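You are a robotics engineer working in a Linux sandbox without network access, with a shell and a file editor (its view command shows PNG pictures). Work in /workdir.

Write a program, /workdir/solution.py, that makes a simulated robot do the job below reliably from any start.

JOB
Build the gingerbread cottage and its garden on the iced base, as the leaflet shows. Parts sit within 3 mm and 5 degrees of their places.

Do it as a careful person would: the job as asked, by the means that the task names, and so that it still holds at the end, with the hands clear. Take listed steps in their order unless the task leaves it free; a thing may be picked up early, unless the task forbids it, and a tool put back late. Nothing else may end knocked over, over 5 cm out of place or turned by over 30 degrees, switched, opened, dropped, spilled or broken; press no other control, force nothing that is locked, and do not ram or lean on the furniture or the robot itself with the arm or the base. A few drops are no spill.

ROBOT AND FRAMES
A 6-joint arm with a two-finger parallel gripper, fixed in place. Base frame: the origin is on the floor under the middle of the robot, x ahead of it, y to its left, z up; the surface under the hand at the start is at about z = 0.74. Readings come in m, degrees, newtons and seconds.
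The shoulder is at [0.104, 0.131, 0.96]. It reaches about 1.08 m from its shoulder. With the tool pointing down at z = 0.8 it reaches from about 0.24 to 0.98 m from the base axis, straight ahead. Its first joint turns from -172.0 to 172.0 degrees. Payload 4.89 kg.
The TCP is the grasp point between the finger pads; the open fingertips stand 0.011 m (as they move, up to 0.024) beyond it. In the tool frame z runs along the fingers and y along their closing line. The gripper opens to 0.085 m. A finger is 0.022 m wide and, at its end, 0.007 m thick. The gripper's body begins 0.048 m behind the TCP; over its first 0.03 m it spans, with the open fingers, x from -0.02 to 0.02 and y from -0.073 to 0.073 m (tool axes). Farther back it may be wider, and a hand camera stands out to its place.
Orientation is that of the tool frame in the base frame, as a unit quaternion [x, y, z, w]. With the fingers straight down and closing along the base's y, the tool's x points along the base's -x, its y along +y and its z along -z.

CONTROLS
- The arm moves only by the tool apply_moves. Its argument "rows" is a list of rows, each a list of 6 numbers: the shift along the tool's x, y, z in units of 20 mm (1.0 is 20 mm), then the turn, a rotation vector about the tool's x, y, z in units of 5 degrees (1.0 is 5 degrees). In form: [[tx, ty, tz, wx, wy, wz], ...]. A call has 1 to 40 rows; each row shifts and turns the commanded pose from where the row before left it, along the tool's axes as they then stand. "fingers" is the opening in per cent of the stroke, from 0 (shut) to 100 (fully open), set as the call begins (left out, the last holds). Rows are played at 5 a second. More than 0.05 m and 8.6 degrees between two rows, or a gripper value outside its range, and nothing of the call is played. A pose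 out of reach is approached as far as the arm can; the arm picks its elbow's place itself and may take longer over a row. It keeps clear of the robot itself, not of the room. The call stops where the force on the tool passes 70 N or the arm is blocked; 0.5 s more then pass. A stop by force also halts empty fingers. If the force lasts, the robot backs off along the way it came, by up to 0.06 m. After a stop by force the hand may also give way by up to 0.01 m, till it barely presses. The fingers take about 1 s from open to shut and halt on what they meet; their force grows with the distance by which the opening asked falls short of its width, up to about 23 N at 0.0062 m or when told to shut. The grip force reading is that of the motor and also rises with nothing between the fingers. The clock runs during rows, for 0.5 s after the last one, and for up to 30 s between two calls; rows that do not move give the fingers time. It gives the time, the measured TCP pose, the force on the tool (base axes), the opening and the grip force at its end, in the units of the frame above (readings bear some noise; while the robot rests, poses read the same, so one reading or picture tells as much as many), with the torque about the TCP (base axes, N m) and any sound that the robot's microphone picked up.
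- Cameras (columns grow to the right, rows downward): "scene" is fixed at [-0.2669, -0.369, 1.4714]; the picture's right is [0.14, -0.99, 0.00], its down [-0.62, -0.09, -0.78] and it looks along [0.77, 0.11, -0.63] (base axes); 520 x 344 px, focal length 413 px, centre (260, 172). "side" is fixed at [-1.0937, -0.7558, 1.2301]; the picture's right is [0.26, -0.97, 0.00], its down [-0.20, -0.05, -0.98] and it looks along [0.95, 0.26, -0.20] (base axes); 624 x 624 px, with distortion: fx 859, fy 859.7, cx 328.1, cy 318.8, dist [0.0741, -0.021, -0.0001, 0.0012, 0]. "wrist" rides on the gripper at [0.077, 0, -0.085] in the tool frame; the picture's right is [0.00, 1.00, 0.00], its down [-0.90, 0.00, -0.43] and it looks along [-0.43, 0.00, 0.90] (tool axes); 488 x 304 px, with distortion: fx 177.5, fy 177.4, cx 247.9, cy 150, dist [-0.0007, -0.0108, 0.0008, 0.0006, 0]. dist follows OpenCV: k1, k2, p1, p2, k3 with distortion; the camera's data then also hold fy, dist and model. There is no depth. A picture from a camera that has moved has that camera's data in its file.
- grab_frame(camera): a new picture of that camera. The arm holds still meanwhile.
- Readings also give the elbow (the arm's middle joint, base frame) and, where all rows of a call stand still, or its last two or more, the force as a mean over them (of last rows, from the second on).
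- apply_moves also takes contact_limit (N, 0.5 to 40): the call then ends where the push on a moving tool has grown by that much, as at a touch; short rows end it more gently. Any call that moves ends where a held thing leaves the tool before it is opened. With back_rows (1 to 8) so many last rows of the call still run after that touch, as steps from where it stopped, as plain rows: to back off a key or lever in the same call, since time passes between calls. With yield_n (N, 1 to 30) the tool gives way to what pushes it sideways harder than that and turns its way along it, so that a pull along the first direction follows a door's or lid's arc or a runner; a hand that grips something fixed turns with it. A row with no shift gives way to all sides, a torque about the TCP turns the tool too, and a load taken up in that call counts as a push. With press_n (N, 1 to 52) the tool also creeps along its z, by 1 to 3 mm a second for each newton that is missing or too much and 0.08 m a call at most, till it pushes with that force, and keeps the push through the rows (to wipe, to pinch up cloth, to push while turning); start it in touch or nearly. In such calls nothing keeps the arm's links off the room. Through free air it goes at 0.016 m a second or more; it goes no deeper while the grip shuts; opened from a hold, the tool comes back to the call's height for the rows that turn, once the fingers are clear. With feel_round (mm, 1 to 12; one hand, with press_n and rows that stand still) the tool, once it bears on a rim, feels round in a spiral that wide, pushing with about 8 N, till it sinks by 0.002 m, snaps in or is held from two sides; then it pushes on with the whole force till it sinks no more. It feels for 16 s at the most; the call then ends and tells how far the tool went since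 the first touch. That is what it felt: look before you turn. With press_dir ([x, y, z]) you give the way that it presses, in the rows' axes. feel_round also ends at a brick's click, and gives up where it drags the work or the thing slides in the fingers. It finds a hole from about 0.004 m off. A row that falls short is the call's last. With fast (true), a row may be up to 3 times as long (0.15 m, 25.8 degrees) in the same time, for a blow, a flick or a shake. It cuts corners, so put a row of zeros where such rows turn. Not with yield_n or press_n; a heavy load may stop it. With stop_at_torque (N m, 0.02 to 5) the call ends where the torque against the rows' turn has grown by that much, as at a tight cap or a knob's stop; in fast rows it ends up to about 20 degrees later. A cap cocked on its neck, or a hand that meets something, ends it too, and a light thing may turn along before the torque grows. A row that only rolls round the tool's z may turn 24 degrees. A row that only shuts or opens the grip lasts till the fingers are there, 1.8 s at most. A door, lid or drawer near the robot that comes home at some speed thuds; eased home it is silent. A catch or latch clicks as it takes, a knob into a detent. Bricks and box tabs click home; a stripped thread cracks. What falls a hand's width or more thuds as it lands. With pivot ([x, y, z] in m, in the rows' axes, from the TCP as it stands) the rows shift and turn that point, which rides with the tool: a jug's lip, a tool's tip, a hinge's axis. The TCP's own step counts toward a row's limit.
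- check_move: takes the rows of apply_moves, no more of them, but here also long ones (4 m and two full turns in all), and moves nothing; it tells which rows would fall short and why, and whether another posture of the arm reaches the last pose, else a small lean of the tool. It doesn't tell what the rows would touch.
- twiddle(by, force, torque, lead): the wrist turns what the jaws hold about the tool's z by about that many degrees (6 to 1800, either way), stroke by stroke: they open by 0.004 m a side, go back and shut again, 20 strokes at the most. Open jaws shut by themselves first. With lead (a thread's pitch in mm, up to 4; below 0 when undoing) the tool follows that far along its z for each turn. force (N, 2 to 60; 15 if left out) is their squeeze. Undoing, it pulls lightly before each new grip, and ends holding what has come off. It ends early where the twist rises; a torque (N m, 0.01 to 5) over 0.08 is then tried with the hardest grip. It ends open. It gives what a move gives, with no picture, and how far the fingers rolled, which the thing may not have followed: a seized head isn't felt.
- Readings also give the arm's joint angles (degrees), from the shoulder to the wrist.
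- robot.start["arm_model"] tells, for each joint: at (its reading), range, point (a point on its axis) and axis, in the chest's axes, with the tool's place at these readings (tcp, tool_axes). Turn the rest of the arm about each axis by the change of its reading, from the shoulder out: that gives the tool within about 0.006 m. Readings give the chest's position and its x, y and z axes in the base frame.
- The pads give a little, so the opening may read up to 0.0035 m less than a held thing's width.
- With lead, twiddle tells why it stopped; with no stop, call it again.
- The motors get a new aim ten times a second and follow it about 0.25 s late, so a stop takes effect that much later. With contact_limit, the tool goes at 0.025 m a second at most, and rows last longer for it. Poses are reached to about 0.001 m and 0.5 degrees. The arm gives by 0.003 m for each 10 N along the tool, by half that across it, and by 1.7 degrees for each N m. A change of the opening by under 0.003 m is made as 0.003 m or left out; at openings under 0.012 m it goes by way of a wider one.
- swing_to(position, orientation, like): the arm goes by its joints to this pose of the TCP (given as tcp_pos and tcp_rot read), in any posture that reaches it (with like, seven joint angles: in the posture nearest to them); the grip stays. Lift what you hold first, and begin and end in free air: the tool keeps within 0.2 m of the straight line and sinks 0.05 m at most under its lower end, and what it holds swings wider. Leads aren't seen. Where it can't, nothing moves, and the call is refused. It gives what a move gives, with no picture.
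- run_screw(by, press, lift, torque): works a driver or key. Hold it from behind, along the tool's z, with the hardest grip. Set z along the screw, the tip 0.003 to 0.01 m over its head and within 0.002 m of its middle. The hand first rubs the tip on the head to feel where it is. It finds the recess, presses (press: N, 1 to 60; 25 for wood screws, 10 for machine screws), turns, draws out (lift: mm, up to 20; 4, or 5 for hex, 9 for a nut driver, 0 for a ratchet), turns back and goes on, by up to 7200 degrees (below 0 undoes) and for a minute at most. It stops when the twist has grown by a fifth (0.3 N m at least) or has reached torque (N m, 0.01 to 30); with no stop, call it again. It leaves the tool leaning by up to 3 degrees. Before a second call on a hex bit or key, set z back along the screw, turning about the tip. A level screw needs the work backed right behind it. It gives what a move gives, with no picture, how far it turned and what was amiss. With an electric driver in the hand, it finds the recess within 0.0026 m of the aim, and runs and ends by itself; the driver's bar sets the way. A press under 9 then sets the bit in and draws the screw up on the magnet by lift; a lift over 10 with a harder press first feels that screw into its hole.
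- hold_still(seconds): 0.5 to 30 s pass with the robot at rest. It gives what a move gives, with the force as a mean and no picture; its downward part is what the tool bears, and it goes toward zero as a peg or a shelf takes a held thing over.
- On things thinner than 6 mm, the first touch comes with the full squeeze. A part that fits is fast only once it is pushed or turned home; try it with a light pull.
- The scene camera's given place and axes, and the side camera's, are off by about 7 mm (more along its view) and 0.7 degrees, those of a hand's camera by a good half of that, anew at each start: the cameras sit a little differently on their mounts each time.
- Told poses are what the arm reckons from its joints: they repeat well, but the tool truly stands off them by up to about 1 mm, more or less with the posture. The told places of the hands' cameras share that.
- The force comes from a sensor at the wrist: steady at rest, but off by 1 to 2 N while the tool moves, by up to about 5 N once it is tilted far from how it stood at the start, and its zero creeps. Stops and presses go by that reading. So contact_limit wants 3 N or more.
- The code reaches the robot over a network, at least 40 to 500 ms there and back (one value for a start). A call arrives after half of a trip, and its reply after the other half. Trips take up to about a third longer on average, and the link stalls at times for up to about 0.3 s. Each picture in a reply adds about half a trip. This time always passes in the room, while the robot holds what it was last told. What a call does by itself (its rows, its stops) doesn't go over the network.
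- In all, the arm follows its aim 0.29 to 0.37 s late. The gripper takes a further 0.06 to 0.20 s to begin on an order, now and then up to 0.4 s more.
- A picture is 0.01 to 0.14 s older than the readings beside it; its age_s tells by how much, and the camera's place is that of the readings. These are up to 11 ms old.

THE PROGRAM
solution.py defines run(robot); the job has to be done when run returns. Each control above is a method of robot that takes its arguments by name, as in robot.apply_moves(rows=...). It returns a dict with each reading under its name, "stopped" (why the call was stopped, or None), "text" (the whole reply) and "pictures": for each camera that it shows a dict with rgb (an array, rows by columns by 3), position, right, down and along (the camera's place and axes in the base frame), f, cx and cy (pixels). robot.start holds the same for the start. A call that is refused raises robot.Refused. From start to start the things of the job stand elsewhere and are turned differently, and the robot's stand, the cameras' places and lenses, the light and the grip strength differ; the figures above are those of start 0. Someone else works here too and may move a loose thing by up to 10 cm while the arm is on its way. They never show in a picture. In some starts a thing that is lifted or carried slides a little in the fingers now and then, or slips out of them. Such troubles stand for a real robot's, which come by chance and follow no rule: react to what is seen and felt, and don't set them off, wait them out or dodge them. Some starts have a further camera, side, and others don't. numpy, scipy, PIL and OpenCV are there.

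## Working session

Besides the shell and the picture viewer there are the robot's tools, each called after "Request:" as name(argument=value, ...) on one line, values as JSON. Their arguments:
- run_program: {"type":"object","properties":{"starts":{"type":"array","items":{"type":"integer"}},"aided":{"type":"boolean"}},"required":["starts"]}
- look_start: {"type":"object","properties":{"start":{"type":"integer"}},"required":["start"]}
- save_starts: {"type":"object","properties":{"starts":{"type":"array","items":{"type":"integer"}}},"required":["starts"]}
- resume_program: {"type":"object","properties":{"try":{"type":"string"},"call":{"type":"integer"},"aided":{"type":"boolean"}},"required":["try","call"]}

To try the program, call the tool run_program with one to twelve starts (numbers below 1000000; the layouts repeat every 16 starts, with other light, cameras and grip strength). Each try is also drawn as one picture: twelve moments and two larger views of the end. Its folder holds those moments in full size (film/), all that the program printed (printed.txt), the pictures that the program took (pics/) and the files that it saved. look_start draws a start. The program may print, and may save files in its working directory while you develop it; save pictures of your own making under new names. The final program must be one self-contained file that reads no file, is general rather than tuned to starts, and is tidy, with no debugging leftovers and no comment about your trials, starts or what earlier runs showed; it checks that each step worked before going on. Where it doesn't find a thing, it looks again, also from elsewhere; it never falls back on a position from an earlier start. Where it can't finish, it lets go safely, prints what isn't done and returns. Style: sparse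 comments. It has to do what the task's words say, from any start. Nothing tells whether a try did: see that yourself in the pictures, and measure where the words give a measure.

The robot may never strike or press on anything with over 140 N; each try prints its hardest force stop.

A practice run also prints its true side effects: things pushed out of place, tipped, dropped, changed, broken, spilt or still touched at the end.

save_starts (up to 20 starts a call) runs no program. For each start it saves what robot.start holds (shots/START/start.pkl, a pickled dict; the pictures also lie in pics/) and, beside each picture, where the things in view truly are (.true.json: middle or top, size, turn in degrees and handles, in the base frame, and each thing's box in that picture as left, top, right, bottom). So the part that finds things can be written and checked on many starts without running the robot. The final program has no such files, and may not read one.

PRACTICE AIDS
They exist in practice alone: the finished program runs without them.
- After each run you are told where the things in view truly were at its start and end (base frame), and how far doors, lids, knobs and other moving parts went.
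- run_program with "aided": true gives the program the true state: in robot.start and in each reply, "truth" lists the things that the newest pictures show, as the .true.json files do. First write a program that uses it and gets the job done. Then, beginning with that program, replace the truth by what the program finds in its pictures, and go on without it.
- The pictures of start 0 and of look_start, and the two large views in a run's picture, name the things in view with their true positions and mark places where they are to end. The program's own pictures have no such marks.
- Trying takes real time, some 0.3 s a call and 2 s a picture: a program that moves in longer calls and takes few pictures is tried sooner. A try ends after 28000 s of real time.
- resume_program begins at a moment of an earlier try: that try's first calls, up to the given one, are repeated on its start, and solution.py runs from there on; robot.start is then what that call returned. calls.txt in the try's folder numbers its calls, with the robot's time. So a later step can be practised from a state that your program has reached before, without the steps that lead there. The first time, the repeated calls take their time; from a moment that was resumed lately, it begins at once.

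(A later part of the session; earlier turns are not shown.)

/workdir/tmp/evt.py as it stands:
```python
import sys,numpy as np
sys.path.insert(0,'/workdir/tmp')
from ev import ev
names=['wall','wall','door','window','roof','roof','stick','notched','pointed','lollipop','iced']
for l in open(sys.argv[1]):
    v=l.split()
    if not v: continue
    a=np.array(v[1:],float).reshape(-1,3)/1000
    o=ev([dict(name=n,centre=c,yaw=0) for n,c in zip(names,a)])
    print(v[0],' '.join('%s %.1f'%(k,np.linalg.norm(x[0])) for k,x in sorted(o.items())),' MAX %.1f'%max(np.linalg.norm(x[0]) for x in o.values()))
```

Request:
run_program(starts=[500,501,502,503,504,505,506,507,508,509,510,511])

```text
start 500: the program ran to its end; ended at 738 s after 338 calls; force stops 0; side effects: none; picture: runs/061_start500/film.png
truly, at the start (base frame, m): gingerbread wall middle [0.739, -0.032, 0.783], turned -135.0 degrees; gingerbread wall middle [0.788, -0.081, 0.783], turned -135.0 degrees; door gable middle [0.841, -0.134, 0.809], turned -135.0 degrees; window gable middle [0.887, -0.18, 0.809], turned -135.0 degrees; gingerbread roof middle [0.364, -0.421, 0.763], turned -45.0 degrees; gingerbread roof middle [0.435, -0.491, 0.763], turned -45.0 degrees; striped candy stick middle [0.318, -0.537, 0.77], turned -135.0 degrees; notched tree biscuit middle [0.513, -0.548, 0.791], turned -135.0 degrees; pointed tree biscuit middle [0.442, -0.619, 0.802], turned -135.0 degrees; orange lollipop middle [0.827, -0.078, 0.76], turned -46.0 degrees; iced cottage base middle [0.598, -0.315, 0.759], turned -135.0 degrees; grey biscuit board middle [0.598, -0.315, 0.755], turned -135.0 degrees
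truly, at the end (base frame, m): gingerbread wall middle [0.653, -0.267, 0.791], turned 135.0 degrees; gingerbread wall middle [0.593, -0.327, 0.791], turned 135.0 degrees; door gable middle [0.595, -0.268, 0.827], turned -135.0 degrees; window gable middle [0.652, -0.325, 0.827], turned -135.0 degrees; gingerbread roof middle [0.651, -0.271, 0.867], turned 45.0 degrees; gingerbread roof middle [0.598, -0.324, 0.867], turned -135.0 degrees; striped candy stick middle [0.624, -0.296, 0.892], turned -135.0 degrees; notched tree biscuit middle [0.518, -0.344, 0.799], turned -135.0 degrees; pointed tree biscuit middle [0.518, -0.345, 0.81], turned 135.0 degrees; orange lollipop middle [0.577, -0.409, 0.798], turned -45.0 degrees; iced cottage base middle [0.597, -0.315, 0.759], turned -135.0 degrees; grey biscuit board middle [0.598, -0.315, 0.755], turned -135.0 degrees; cottage leaflet middle [0.95, -0.44, 0.873], turned -116.0 degrees
The cottage and its garden are built.

start 501: the program ran to its end; ended at 691 s after 296 calls; force stops 0; side effects: none; picture: runs/061_start501/film.png
truly, at the start (base frame, m): gingerbread wall middle [0.704, -0.138, 0.783], turned -135.0 degrees; gingerbread wall middle [0.753, -0.187, 0.783], turned -135.0 degrees; door gable middle [0.803, -0.237, 0.809], turned -135.0 degrees; window gable middle [0.852, -0.286, 0.809], turned -135.0 degrees; gingerbread roof middle [0.329, -0.527, 0.763], turned -45.0 degrees; gingerbread roof middle [0.4, -0.598, 0.763], turned -45.0 degrees; striped candy stick middle [0.283, -0.643, 0.77], turned -135.0 degrees; notched tree biscuit middle [0.477, -0.654, 0.791], turned -135.0 degrees; pointed tree biscuit middle [0.407, -0.725, 0.802], turned -135.0 degrees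; orange lollipop middle [0.546, -0.215, 0.756], turned 75.0 degrees; iced cottage base middle [0.562, -0.421, 0.759], turned -135.0 degrees; grey biscuit board middle [0.562, -0.421, 0.755], turned -135.0 degrees
truly, at the end (base frame, m): gingerbread wall middle [0.617, -0.373, 0.791], turned 135.0 degrees; gingerbread wall middle [0.558, -0.433, 0.791], turned 135.0 degrees; door gable middle [0.56, -0.375, 0.827], turned -135.0 degrees; window gable middle [0.617, -0.431, 0.827], turned -135.0 degrees; gingerbread roof middle [0.615, -0.377, 0.867], turned 45.0 degrees; gingerbread roof middle [0.561, -0.429, 0.867], turned -135.0 degrees; striped candy stick middle [0.587, -0.401, 0.892], turned -135.0 degrees; notched tree biscuit middle [0.482, -0.451, 0.799], turned -135.0 degrees; pointed tree biscuit middle [0.482, -0.451, 0.81], turned 135.0 degrees; orange lollipop middle [0.54, -0.515, 0.798], turned 111.0 degrees; iced cottage base middle [0.562, -0.421, 0.759], turned -135.0 degrees; grey biscuit board middle [0.562, -0.421, 0.755], turned -135.0 degrees
right roof: it is no longer there
The cottage and its garden are built.

start 502: the program ran to its end; ended at 705 s after 342 calls; force stops 0; side effects: none; picture: runs/061_start502/film.png
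truly, at the start (base frame, m): gingerbread wall middle [0.668, -0.103, 0.783], turned -135.0 degrees; gingerbread wall middle [0.718, -0.152, 0.783], turned -135.0 degrees; door gable middle [0.767, -0.202, 0.809], turned -135.0 degrees; window gable middle [0.817, -0.251, 0.809], turned -135.0 degrees; gingerbread roof middle [0.279, -0.473, 0.763], turned 107.0 degrees; gingerbread roof middle [0.188, -0.631, 0.763], turned -134.0 degrees; striped candy stick middle [0.247, -0.608, 0.77], turned -135.0 degrees; notched tree biscuit middle [0.442, -0.619, 0.791], turned -135.0 degrees; pointed tree biscuit middle [0.371, -0.689, 0.802], turned -135.0 degrees; orange lollipop middle [0.687, -0.418, 0.758], turned -102.0 degrees; iced cottage base middle [0.527, -0.385, 0.759], turned -135.0 degrees; grey biscuit board middle [0.527, -0.385, 0.755], turned -135.0 degrees
truly, at the end (base frame, m): gingerbread wall middle [0.581, -0.338, 0.791], turned 135.0 degrees; gingerbread wall middle [0.521, -0.397, 0.791], turned 135.0 degrees; door gable middle [0.523, -0.339, 0.827], turned -135.0 degrees; window gable middle [0.58, -0.396, 0.827], turned -135.0 degrees; gingerbread roof middle [0.578, -0.341, 0.867], turned -135.0 degrees; gingerbread roof middle [0.525, -0.394, 0.867], turned -135.0 degrees; striped candy stick middle [0.552, -0.369, 0.892], turned -135.0 degrees; notched tree biscuit middle [0.447, -0.415, 0.799], turned -135.0 degrees; pointed tree biscuit middle [0.447, -0.415, 0.81], turned 135.0 degrees; orange lollipop middle [0.505, -0.481, 0.798], turned 122.0 degrees; iced cottage base middle [0.527, -0.385, 0.759], turned -135.0 degrees; grey biscuit board middle [0.527, -0.385, 0.755], turned -135.0 degrees
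The cottage and its garden are built.

start 503: the program ran to its end; ended at 620 s after 290 calls; force stops 0; side effects: none; picture: runs/061_start503/film.png
truly, at the start (base frame, m): gingerbread wall middle [0.633, 0.004, 0.783], turned -135.0 degrees; gingerbread wall middle [0.682, -0.046, 0.783], turned -135.0 degrees; door gable middle [0.732, -0.095, 0.809], turned -135.0 degrees; window gable middle [0.781, -0.145, 0.809], turned -135.0 degrees; gingerbread roof middle [0.258, -0.385, 0.763], turned -45.0 degrees; gingerbread roof middle [0.329, -0.456, 0.763], turned -45.0 degrees; striped candy stick middle [0.212, -0.502, 0.77], turned -135.0 degrees; notched tree biscuit middle [0.407, -0.513, 0.791], turned -135.0 degrees; pointed tree biscuit middle [0.336, -0.583, 0.802], turned -135.0 degrees; orange lollipop middle [0.739, -0.249, 0.756], turned -112.0 degrees; iced cottage base middle [0.491, -0.279, 0.759], turned -135.0 degrees; grey biscuit board middle [0.491, -0.279, 0.755], turned -135.0 degrees
truly, at the end (base frame, m): gingerbread wall middle [0.546, -0.232, 0.791], turned 135.0 degrees; gingerbread wall middle [0.487, -0.291, 0.791], turned 135.0 degrees; door gable middle [0.488, -0.233, 0.827], turned -135.0 degrees; window gable middle [0.545, -0.29, 0.827], turned -135.0 degrees; gingerbread roof middle [0.543, -0.235, 0.867], turned 45.0 degrees; gingerbread roof middle [0.49, -0.288, 0.867], turned -135.0 degrees; striped candy stick middle [0.516, -0.261, 0.892], turned -135.0 degrees; notched tree biscuit middle [0.412, -0.309, 0.799], turned -135.0 degrees; pointed tree biscuit middle [0.412, -0.31, 0.81], turned 135.0 degrees; orange lollipop middle [0.47, -0.375, 0.798], turned 103.0 degrees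; iced cottage base middle [0.491, -0.279, 0.759], turned -135.0 degrees; grey biscuit board middle [0.491, -0.279, 0.755], turned -135.0 degrees; cottage leaflet middle [0.865, -0.395, 0.873], turned -147.0 degrees
The cottage and its garden are built.

start 504: the program ran to its end; ended at 600 s after 301 calls; force stops 0; side effects: none; picture: runs/061_start504/film.png
truly, at the start (base frame, m): gingerbread wall middle [0.633, -0.138, 0.783], turned -135.0 degrees; gingerbread wall middle [0.682, -0.187, 0.783], turned -135.0 degrees; door gable middle [0.732, -0.237, 0.809], turned -135.0 degrees; window gable middle [0.781, -0.286, 0.809], turned -135.0 degrees; gingerbread roof middle [0.258, -0.527, 0.763], turned -45.0 degrees; gingerbread roof middle [0.329, -0.598, 0.763], turned -45.0 degrees; striped candy stick middle [0.212, -0.643, 0.77], turned -135.0 degrees; notched tree biscuit middle [0.407, -0.654, 0.791], turned -135.0 degrees; pointed tree biscuit middle [0.336, -0.725, 0.802], turned -135.0 degrees; orange lollipop middle [0.688, -0.359, 0.76], turned 63.0 degrees
truly, at the end (base frame, m): gingerbread wall middle [0.546, -0.373, 0.791], turned 135.0 degrees; gingerbread wall middle [0.486, -0.432, 0.791], turned 135.0 degrees; door gable middle [0.488, -0.373, 0.827], turned -135.0 degrees; window gable middle [0.545, -0.431, 0.827], turned -135.0 degrees; gingerbread roof middle [0.543, -0.376, 0.867], turned 45.0 degrees; gingerbread roof middle [0.49, -0.429, 0.867], turned -135.0 degrees; striped candy stick middle [0.517, -0.403, 0.892], turned -135.0 degrees; notched tree biscuit middle [0.411, -0.45, 0.799], turned -135.0 degrees; pointed tree biscuit middle [0.411, -0.451, 0.81], turned 135.0 degrees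; orange lollipop middle [0.47, -0.516, 0.798], turned -57.0 degrees; iced cottage base middle [0.491, -0.421, 0.759], turned -135.0 degrees; grey biscuit board middle [0.491, -0.421, 0.755], turned -135.0 degrees
The cottage and its garden are built.

start 505: the program ran to its end; ended at 682 s after 338 calls; force stops 0; side effects: none; picture: runs/061_start505/film.png
truly, at the start (base frame, m): gingerbread wall middle [0.704, -0.067, 0.783], turned -135.0 degrees; gingerbread wall middle [0.753, -0.117, 0.783], turned -135.0 degrees; door gable middle [0.803, -0.166, 0.809], turned -135.0 degrees; window gable middle [0.852, -0.216, 0.809], turned -135.0 degrees; gingerbread roof middle [0.329, -0.456, 0.763], turned -45.0 degrees; gingerbread roof middle [0.4, -0.527, 0.763], turned -45.0 degrees; striped candy stick middle [0.283, -0.573, 0.77], turned -135.0 degrees; notched tree biscuit middle [0.477, -0.583, 0.791], turned -135.0 degrees; pointed tree biscuit middle [0.407, -0.654, 0.802], turned -135.0 degrees; orange lollipop middle [0.735, -0.242, 0.76], turned -150.0 degrees; iced cottage base middle [0.562, -0.35, 0.759], turned -135.0 degrees; grey biscuit board middle [0.562, -0.35, 0.755], turned -135.0 degrees
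truly, at the end (base frame, m): gingerbread wall middle [0.616, -0.302, 0.791], turned 135.0 degrees; gingerbread wall middle [0.557, -0.362, 0.791], turned 135.0 degrees; door gable middle [0.559, -0.304, 0.827], turned -135.0 degrees; window gable middle [0.615, -0.361, 0.827], turned -135.0 degrees; gingerbread roof middle [0.614, -0.306, 0.867], turned 45.0 degrees; gingerbread roof middle [0.56, -0.359, 0.867], turned -135.0 degrees; striped candy stick middle [0.588, -0.332, 0.892], turned -135.0 degrees; notched tree biscuit middle [0.482, -0.38, 0.799], turned -135.0 degrees; pointed tree biscuit middle [0.482, -0.381, 0.81], turned 135.0 degrees; orange lollipop middle [0.541, -0.444, 0.798], turned 132.0 degrees; iced cottage base middle [0.562, -0.35, 0.759], turned -135.0 degrees; grey biscuit board middle [0.562, -0.35, 0.755], turned -135.0 degrees; cottage leaflet middle [0.88, -0.439, 0.873], turned -140.0 degrees
left roof: it slipped out of the fingers
The cottage and its garden are built.

start 506: the program ran to its end; ended at 587 s after 274 calls; force stops 0; side effects: none; picture: runs/061_start506/film.png
truly, at the start (base frame, m): gingerbread wall middle [0.739, -0.103, 0.783], turned -135.0 degrees; gingerbread wall middle [0.788, -0.152, 0.783], turned -135.0 degrees; door gable middle [0.838, -0.202, 0.809], turned -135.0 degrees; window gable middle [0.887, -0.251, 0.809], turned -135.0 degrees; gingerbread roof middle [0.364, -0.492, 0.763], turned -45.0 degrees; gingerbread roof middle [0.435, -0.562, 0.763], turned -45.0 degrees; striped candy stick middle [0.318, -0.608, 0.77], turned -135.0 degrees; notched tree biscuit middle [0.513, -0.619, 0.791], turned -135.0 degrees; pointed tree biscuit middle [0.442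, -0.69, 0.802], turned -135.0 degrees; orange lollipop middle [0.746, -0.023, 0.754], turned -172.0 degrees
truly, at the end (base frame, m): gingerbread wall middle [0.652, -0.337, 0.791], turned 135.0 degrees; gingerbread wall middle [0.592, -0.397, 0.791], turned 135.0 degrees; door gable middle [0.594, -0.338, 0.827], turned -135.0 degrees; window gable middle [0.651, -0.395, 0.827], turned -135.0 degrees; gingerbread roof middle [0.649, -0.34, 0.867], turned 45.0 degrees; gingerbread roof middle [0.597, -0.394, 0.867], turned -135.0 degrees; striped candy stick middle [0.621, -0.367, 0.892], turned -135.0 degrees; notched tree biscuit middle [0.518, -0.416, 0.799], turned -135.0 degrees; pointed tree biscuit middle [0.517, -0.416, 0.81], turned 135.0 degrees; orange lollipop middle [0.576, -0.48, 0.798], turned 75.0 degrees; iced cottage base middle [0.597, -0.385, 0.759], turned -135.0 degrees; grey biscuit board middle [0.597, -0.385, 0.755], turned -135.0 degrees
The cottage and its garden are built.

start 507: the program ran to its end; ended at 598 s after 287 calls; force stops 0; side effects: none; picture: runs/061_start507/film.png
truly, at the start (base frame, m): gingerbread wall middle [0.704, -0.067, 0.783], turned -135.0 degrees; gingerbread wall middle [0.753, -0.117, 0.783], turned -135.0 degrees; door gable middle [0.803, -0.166, 0.809], turned -135.0 degrees; window gable middle [0.852, -0.216, 0.809], turned -135.0 degrees; gingerbread roof middle [0.299, -0.452, 0.763], turned 103.0 degrees; gingerbread roof middle [0.4, -0.527, 0.763], turned -45.0 degrees; striped candy stick middle [0.283, -0.573, 0.77], turned -135.0 degrees; notched tree biscuit middle [0.477, -0.583, 0.791], turned -135.0 degrees; pointed tree biscuit middle [0.407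, -0.654, 0.802], turned -135.0 degrees; orange lollipop middle [0.669, -0.227, 0.76], turned 104.0 degrees; iced cottage base middle [0.562, -0.35, 0.759], turned -135.0 degrees; grey biscuit board middle [0.562, -0.35, 0.755], turned -135.0 degrees
truly, at the end (base frame, m): gingerbread wall middle [0.616, -0.302, 0.791], turned 135.0 degrees; gingerbread wall middle [0.557, -0.362, 0.791], turned 135.0 degrees; door gable middle [0.558, -0.304, 0.827], turned -135.0 degrees; window gable middle [0.615, -0.361, 0.827], turned -135.0 degrees; gingerbread roof middle [0.613, -0.306, 0.867], turned -135.0 degrees; gingerbread roof middle [0.56, -0.359, 0.867], turned -135.0 degrees; striped candy stick middle [0.587, -0.332, 0.892], turned -135.0 degrees; notched tree biscuit middle [0.482, -0.38, 0.799], turned -135.0 degrees; pointed tree biscuit middle [0.482, -0.381, 0.81], turned 135.0 degrees; orange lollipop middle [0.541, -0.444, 0.798], turned -37.0 degrees; iced cottage base middle [0.562, -0.35, 0.759], turned -135.0 degrees; grey biscuit board middle [0.562, -0.35, 0.755], turned -135.0 degrees
The cottage and its garden are built.

start 508: the program ran to its end; ended at 716 s after 364 calls; force stops 0; side effects: none; picture: runs/061_start508/film.png
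truly, at the start (base frame, m): gingerbread wall middle [0.598, -0.103, 0.783], turned -135.0 degrees; gingerbread wall middle [0.647, -0.152, 0.783], turned -135.0 degrees; door gable middle [0.697, -0.202, 0.809], turned -135.0 degrees; window gable middle [0.746, -0.251, 0.809], turned -135.0 degrees; gingerbread roof middle [0.223, -0.491, 0.763], turned -45.0 degrees; gingerbread roof middle [0.293, -0.562, 0.763], turned -45.0 degrees; striped candy stick middle [0.177, -0.608, 0.77], turned -135.0 degrees; notched tree biscuit middle [0.371, -0.619, 0.791], turned -135.0 degrees; pointed tree biscuit middle [0.301, -0.689, 0.802], turned -135.0 degrees; orange lollipop middle [0.827, -0.231, 0.756], turned 159.0 degrees
truly, at the end (base frame, m): gingerbread wall middle [0.51, -0.337, 0.791], turned 135.0 degrees; gingerbread wall middle [0.451, -0.397, 0.791], turned 135.0 degrees; door gable middle [0.453, -0.339, 0.827], turned -135.0 degrees; window gable middle [0.51, -0.396, 0.827], turned -135.0 degrees; gingerbread roof middle [0.509, -0.341, 0.867], turned 45.0 degrees; gingerbread roof middle [0.455, -0.394, 0.867], turned -135.0 degrees; striped candy stick middle [0.481, -0.367, 0.892], turned -135.0 degrees; notched tree biscuit middle [0.377, -0.415, 0.799], turned -135.0 degrees; pointed tree biscuit middle [0.376, -0.415, 0.81], turned 135.0 degrees; orange lollipop middle [0.434, -0.48, 0.798], turned 120.0 degrees; iced cottage base middle [0.456, -0.385, 0.759], turned -135.0 degrees; grey biscuit board middle [0.456, -0.385, 0.755], turned -135.0 degrees
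lollipop: it was not found
The cottage and its garden are built.

start 509: the program ran to its end; ended at 597 s after 294 calls; force stops 0; side effects: none; picture: runs/061_start509/film.png
truly, at the start (base frame, m): gingerbread wall middle [0.598, -0.032, 0.783], turned -135.0 degrees; gingerbread wall middle [0.647, -0.081, 0.783], turned -135.0 degrees; door gable middle [0.697, -0.131, 0.809], turned -135.0 degrees; window gable middle [0.746, -0.18, 0.809], turned -135.0 degrees; gingerbread roof middle [0.223, -0.421, 0.763], turned -45.0 degrees; gingerbread roof middle [0.293, -0.491, 0.763], turned -45.0 degrees; striped candy stick middle [0.177, -0.537, 0.77], turned -135.0 degrees; notched tree biscuit middle [0.371, -0.548, 0.791], turned -135.0 degrees; pointed tree biscuit middle [0.301, -0.619, 0.802], turned -135.0 degrees; orange lollipop middle [0.365, -0.187, 0.756], turned 2.0 degrees; iced cottage base middle [0.456, -0.315, 0.759], turned -135.0 degrees; grey biscuit board middle [0.456, -0.315, 0.755], turned -135.0 degrees
truly, at the end (base frame, m): gingerbread wall middle [0.511, -0.267, 0.791], turned 135.0 degrees; gingerbread wall middle [0.452, -0.326, 0.791], turned 135.0 degrees; door gable middle [0.453, -0.268, 0.827], turned -135.0 degrees; window gable middle [0.51, -0.325, 0.827], turned -135.0 degrees; gingerbread roof middle [0.508, -0.27, 0.867], turned 45.0 degrees; gingerbread roof middle [0.455, -0.323, 0.867], turned -135.0 degrees; striped candy stick middle [0.481, -0.295, 0.892], turned -135.0 degrees; notched tree biscuit middle [0.376, -0.345, 0.799], turned -134.0 degrees; pointed tree biscuit middle [0.375, -0.345, 0.81], turned 135.0 degrees; orange lollipop middle [0.435, -0.409, 0.798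], turned 156.0 degrees; iced cottage base middle [0.456, -0.315, 0.759], turned -135.0 degrees; grey biscuit board middle [0.456, -0.315, 0.755], turned -135.0 degrees
The cottage and its garden are built.

start 510: the program ran to its end; ended at 637 s after 323 calls; force stops 0; side effects: none; picture: runs/061_start510/film.png
truly, at the start (base frame, m): gingerbread wall middle [0.704, -0.138, 0.783], turned -135.0 degrees; gingerbread wall middle [0.753, -0.187, 0.783], turned -135.0 degrees; door gable middle [0.803, -0.237, 0.809], turned -135.0 degrees; window gable middle [0.852, -0.286, 0.809], turned -135.0 degrees; gingerbread roof middle [0.329, -0.527, 0.763], turned -45.0 degrees; gingerbread roof middle [0.4, -0.608, 0.763], turned -50.0 degrees; striped candy stick middle [0.283, -0.643, 0.77], turned -135.0 degrees; notched tree biscuit middle [0.477, -0.654, 0.791], turned -135.0 degrees; pointed tree biscuit middle [0.407, -0.725, 0.802], turned -135.0 degrees; orange lollipop middle [0.729, -0.474, 0.754], turned 112.0 degrees
truly, at the end (base frame, m): gingerbread wall middle [0.617, -0.374, 0.791], turned 135.0 degrees; gingerbread wall middle [0.558, -0.433, 0.791], turned 135.0 degrees; door gable middle [0.56, -0.375, 0.827], turned -135.0 degrees; window gable middle [0.617, -0.432, 0.827], turned -135.0 degrees; gingerbread roof middle [0.614, -0.376, 0.867], turned 45.0 degrees; gingerbread roof middle [0.561, -0.429, 0.867], turned -135.0 degrees; striped candy stick middle [0.588, -0.402, 0.892], turned -135.0 degrees; notched tree biscuit middle [0.483, -0.451, 0.799], turned -135.0 degrees; pointed tree biscuit middle [0.482, -0.45, 0.81], turned 135.0 degrees; orange lollipop middle [0.543, -0.515, 0.798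], turned -151.0 degrees; iced cottage base middle [0.562, -0.421, 0.759], turned -135.0 degrees; grey biscuit board middle [0.562, -0.421, 0.755], turned -135.0 degrees
The cottage and its garden are built.

start 511: the program ran to its end; ended at 783 s after 384 calls; force stops 0; side effects: none; picture: runs/061_start511/film.png
truly, at the start (base frame, m): gingerbread wall middle [0.739, -0.173, 0.783], turned -135.0 degrees; gingerbread wall middle [0.788, -0.223, 0.783], turned -135.0 degrees; door gable middle [0.838, -0.272, 0.809], turned -135.0 degrees; window gable middle [0.887, -0.322, 0.809], turned -135.0 degrees; gingerbread roof middle [0.364, -0.562, 0.763], turned -45.0 degrees; gingerbread roof middle [0.435, -0.633, 0.763], turned -45.0 degrees; striped candy stick middle [0.318, -0.679, 0.77], turned -135.0 degrees; notched tree biscuit middle [0.513, -0.689, 0.791], turned -135.0 degrees; pointed tree biscuit middle [0.442, -0.76, 0.802], turned -135.0 degrees; orange lollipop middle [0.866, -0.165, 0.76], turned 62.0 degrees; iced cottage base middle [0.598, -0.456, 0.759], turned -135.0 degrees; grey biscuit board middle [0.598, -0.456, 0.755], turned -135.0 degrees
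truly, at the end (base frame, m): gingerbread wall middle [0.652, -0.409, 0.791], turned 135.0 degrees; gingerbread wall middle [0.593, -0.468, 0.791], turned 135.0 degrees; door gable middle [0.595, -0.409, 0.827], turned -135.0 degrees; window gable middle [0.652, -0.466, 0.827], turned -135.0 degrees; gingerbread roof middle [0.65, -0.411, 0.867], turned 45.0 degrees; gingerbread roof middle [0.597, -0.465, 0.867], turned -135.0 degrees; striped candy stick middle [0.623, -0.439, 0.892], turned -135.0 degrees; notched tree biscuit middle [0.518, -0.486, 0.799], turned -135.0 degrees; pointed tree biscuit middle [0.518, -0.486, 0.81], turned 135.0 degrees; orange lollipop middle [0.575, -0.55, 0.798], turned 88.0 degrees; iced cottage base middle [0.597, -0.456, 0.759], turned -135.0 degrees; grey biscuit board middle [0.597, -0.456, 0.755], turned -135.0 degrees
candy stick: it slipped out of the fingers
The cottage and its garden are built.
```

```bash
cd /workdir && cp solution.py tmp/solution_061.py && cat > tmp/r061.txt <<'E'
500 653 -267 791 593 -327 791 595 -268 827 652 -325 827 651 -271 867 598 -324 867 624 -296 892 518 -344 799 518 -345 810 577 -409 798 597 -315 759
501 617 -373 791 558 -433 791 560 -375 827 617 -431 827 615 -377 867 561 -429 867 587 -401 892 482 -451 799 482 -451 810 540 -515 798 562 -421 759
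502 581 -338 791 521 -397 791 523 -339 827 580 -396 827 578 -341 867 525 -394 867 552 -369 892 447 -415 799 447 -415 810 505 -481 798 527 -385 759
503 546 -232 791 487 -291 791 488 -233 827 545 -290 827 543 -235 867 490 -288 867 516 -261 892 412 -309 799 412 -310 810 470 -375 798 491 -279 759
504 546 -373 791 486 -432 791 488 -373 827 545 -431 827 543 -376 867 490 -429 867 517 -403 892 411 -450 799 411 -451 810 470 -516 798 491 -421 759
505 616 -302 791 557 -362 791 559 -304 827 615 -361 827 614 -306 867 560 -359 867 588 -332 892 482 -380 799 482 -381 810 541 -444 798 562 -350 759
506 652 -337 791 592 -397 791 594 -338 827 651 -395 827 649 -340 867 597 -394 867 621 -367 892 518 -416 799 517 -416 810 576 -480 798 597 -385 759
507 616 -302 791 557 -362 791 558 -304 827 615 -361 827 613 -306 867 560 -359 867 587 -332 892 482 -380 799 482 -381 810 541 -444 798 562 -350 759
508 510 -337 791 451 -397 791 453 -339 827 510 -396 827 509 -341 867 455 -394 867 481 -367 892 377 -415 799 376 -415 810 434 -480 798 456 -385 759
509 511 -267 791 452 -326 791 453 -268 827 510 -325 827 508 -270 867 455 -323 867 481 -295 892 376 -345 799 375 -345 810 435 -409 798 456 -315 759
510 617 -374 791 558 -433 791 560 -375 827 617 -432 827 614 -376 867 561 -429 867 588 -402 892 483 -451 799 482 -450 810 543 -515 798 562 -421 759
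511 652 -409 791 593 -468 791 595 -409 827 652 -466 827 650 -411 867 597 -465 867 623 -439 892 518 -486 799 518 -486 810 575 -550 798 597 -456 759
E
python3 tmp/evt.py tmp/r061.txt; cat tmp/ev.py; for d in runs/061_start*; do echo $d; cat $d/printed.txt; done
```

```text
500 door 1.2 loll 0.8 notc 1.1 poin 0.4 roofL 2.4 roofR 2.2 stic 2.0 wallL 1.1 wallR 0.6 wind 1.5  MAX 2.4
501 door 1.4 loll 1.1 notc 0.3 poin 0.3 roofL 1.8 roofR 0.6 stic 2.1 wallL 0.5 wallR 0.9 wind 1.8  MAX 2.1
502 door 0.4 loll 1.1 notc 0.7 poin 0.7 roofL 0.3 roofR 0.2 stic 1.5 wallL 0.3 wallR 0.9 wind 0.2  MAX 1.5
503 door 0.3 loll 1.1 notc 0.8 poin 0.6 roofL 0.5 roofR 0.2 stic 0.8 wallL 0.2 wallR 0.6 wind 0.5  MAX 1.1
504 door 1.7 loll 0.7 notc 1.2 poin 0.5 roofL 0.8 roofR 0.4 stic 0.9 wallL 0.3 wallR 0.8 wind 0.6  MAX 1.7
505 door 0.4 loll 0.8 notc 0.4 poin 0.7 roofL 0.7 roofR 0.6 stic 1.2 wallL 0.8 wallR 0.2 wind 0.5  MAX 1.2
506 door 1.3 loll 0.4 notc 0.5 poin 0.7 roofL 1.3 roofR 1.1 stic 1.5 wallL 0.9 wallR 0.7 wind 1.0  MAX 1.5
507 door 0.6 loll 0.8 notc 0.4 poin 0.7 roofL 0.3 roofR 0.6 stic 0.6 wallL 0.8 wallR 0.2 wind 0.5  MAX 0.8
508 door 0.6 loll 0.9 notc 1.1 poin 0.7 roofL 1.8 roofR 0.5 stic 0.8 wallL 1.1 wallR 0.4 wind 0.9  MAX 1.8
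509 door 0.8 loll 0.5 notc 0.2 poin 1.2 roofL 1.0 roofR 0.6 stic 2.0 wallL 0.5 wallR 1.1 wind 0.9  MAX 2.0
510 door 1.4 loll 2.1 notc 0.8 poin 1.1 roofL 0.9 roofR 0.6 stic 1.6 wallL 0.8 wallR 0.9 wind 2.0  MAX 2.1
511 door 1.5 loll 1.5 notc 0.6 poin 0.6 roofL 1.7 roofR 1.2 stic 1.1 wallL 0.4 wallR 0.4 wind 1.6  MAX 1.7
import sys,glob,pickle,numpy as np
sys.path.insert(0,'/workdir')
c=np.sqrt(.5); R=np.array([[-c,-c],[c,-c]])
NOM={'wall':[(-72,5,41),(12,5,41)],'window':[(-30,45,77)],'door':[(-30,-35,77)],'roof':[(-67.3,5,117.05),(7.3,5,117.05)],'stick':[(-30,5,142.5)],'notched':[(78,-35,49)],'pointed':[(78,-35,60)],'lollipop':[(82,52,48.3)]}
def snap(v,o): return o+35.355*round((v-o)/35.355)
def ev(things):
    base=[t for t in things if 'iced' in t['name']][0]['centre']
    b=np.array([snap(base[0]*1000,526.8),snap(base[1]*1000,-314.6)])
    out={}
    for t in things:
        for k,ps in NOM.items():
            if k in t['name']:
                p=np.array(t['centre'])*1000; p=np.r_[R@(p[:2]-b),p[2]-750]
                i=int(np.argmin([np.linalg.norm(p-q) for q in ps])); out[k[:4]+('LR'[i] if len(ps)>1 else '')]=(p-ps[i],t.get('tilt',0),t['yaw'])
    return out
if __name__=='__main__':
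    allo={}
    for d in sorted(sum([glob.glob('/workdir/runs/%s*'%a) for a in sys.argv[1:]],[])):
        L=pickle.load(open(d+'/log.pkl','rb')); last={}
        for ts in L['truth'][-8:]:
            if ts and any('iced' in t['name'] for t in ts): last.update(ev(ts))
        print(d.split('/')[-1],' '.join('%s %.1f%s'%(k,np.linalg.norm(v[0]),'/%d'%v[1] if k=='loll' else '') for k,v in sorted(last.items())))
        for k,v in last.items():
            if np.linalg.norm(v[0])<5: allo.setdefault(k,[]).append(v[0])
    for k,v in sorted(allo.items()): print(k,np.round(np.mean(v,0),1),np.round(np.std(v,0),1))
runs/061_start500
The cottage and its garden are built.
runs/061_start501
right roof: it is no longer there
The cottage and its garden are built.
runs/061_start502
The cottage and its garden are built.
runs/061_start503
The cottage and its garden are built.
runs/061_start504
The cottage and its garden are built.
runs/061_start505
left roof: it slipped out of the fingers
The cottage and its garden are built.
runs/061_start506
The cottage and its garden are built.
runs/061_start507
The cottage and its garden are built.
runs/061_start508
lollipop: it was not found
The cottage and its garden are built.
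runs/061_start509
The cottage and its garden are built.
runs/061_start510
The cottage and its garden are built.
runs/061_start511
candy stick: it slipped out of the fingers
The cottage and its garden are built.
```

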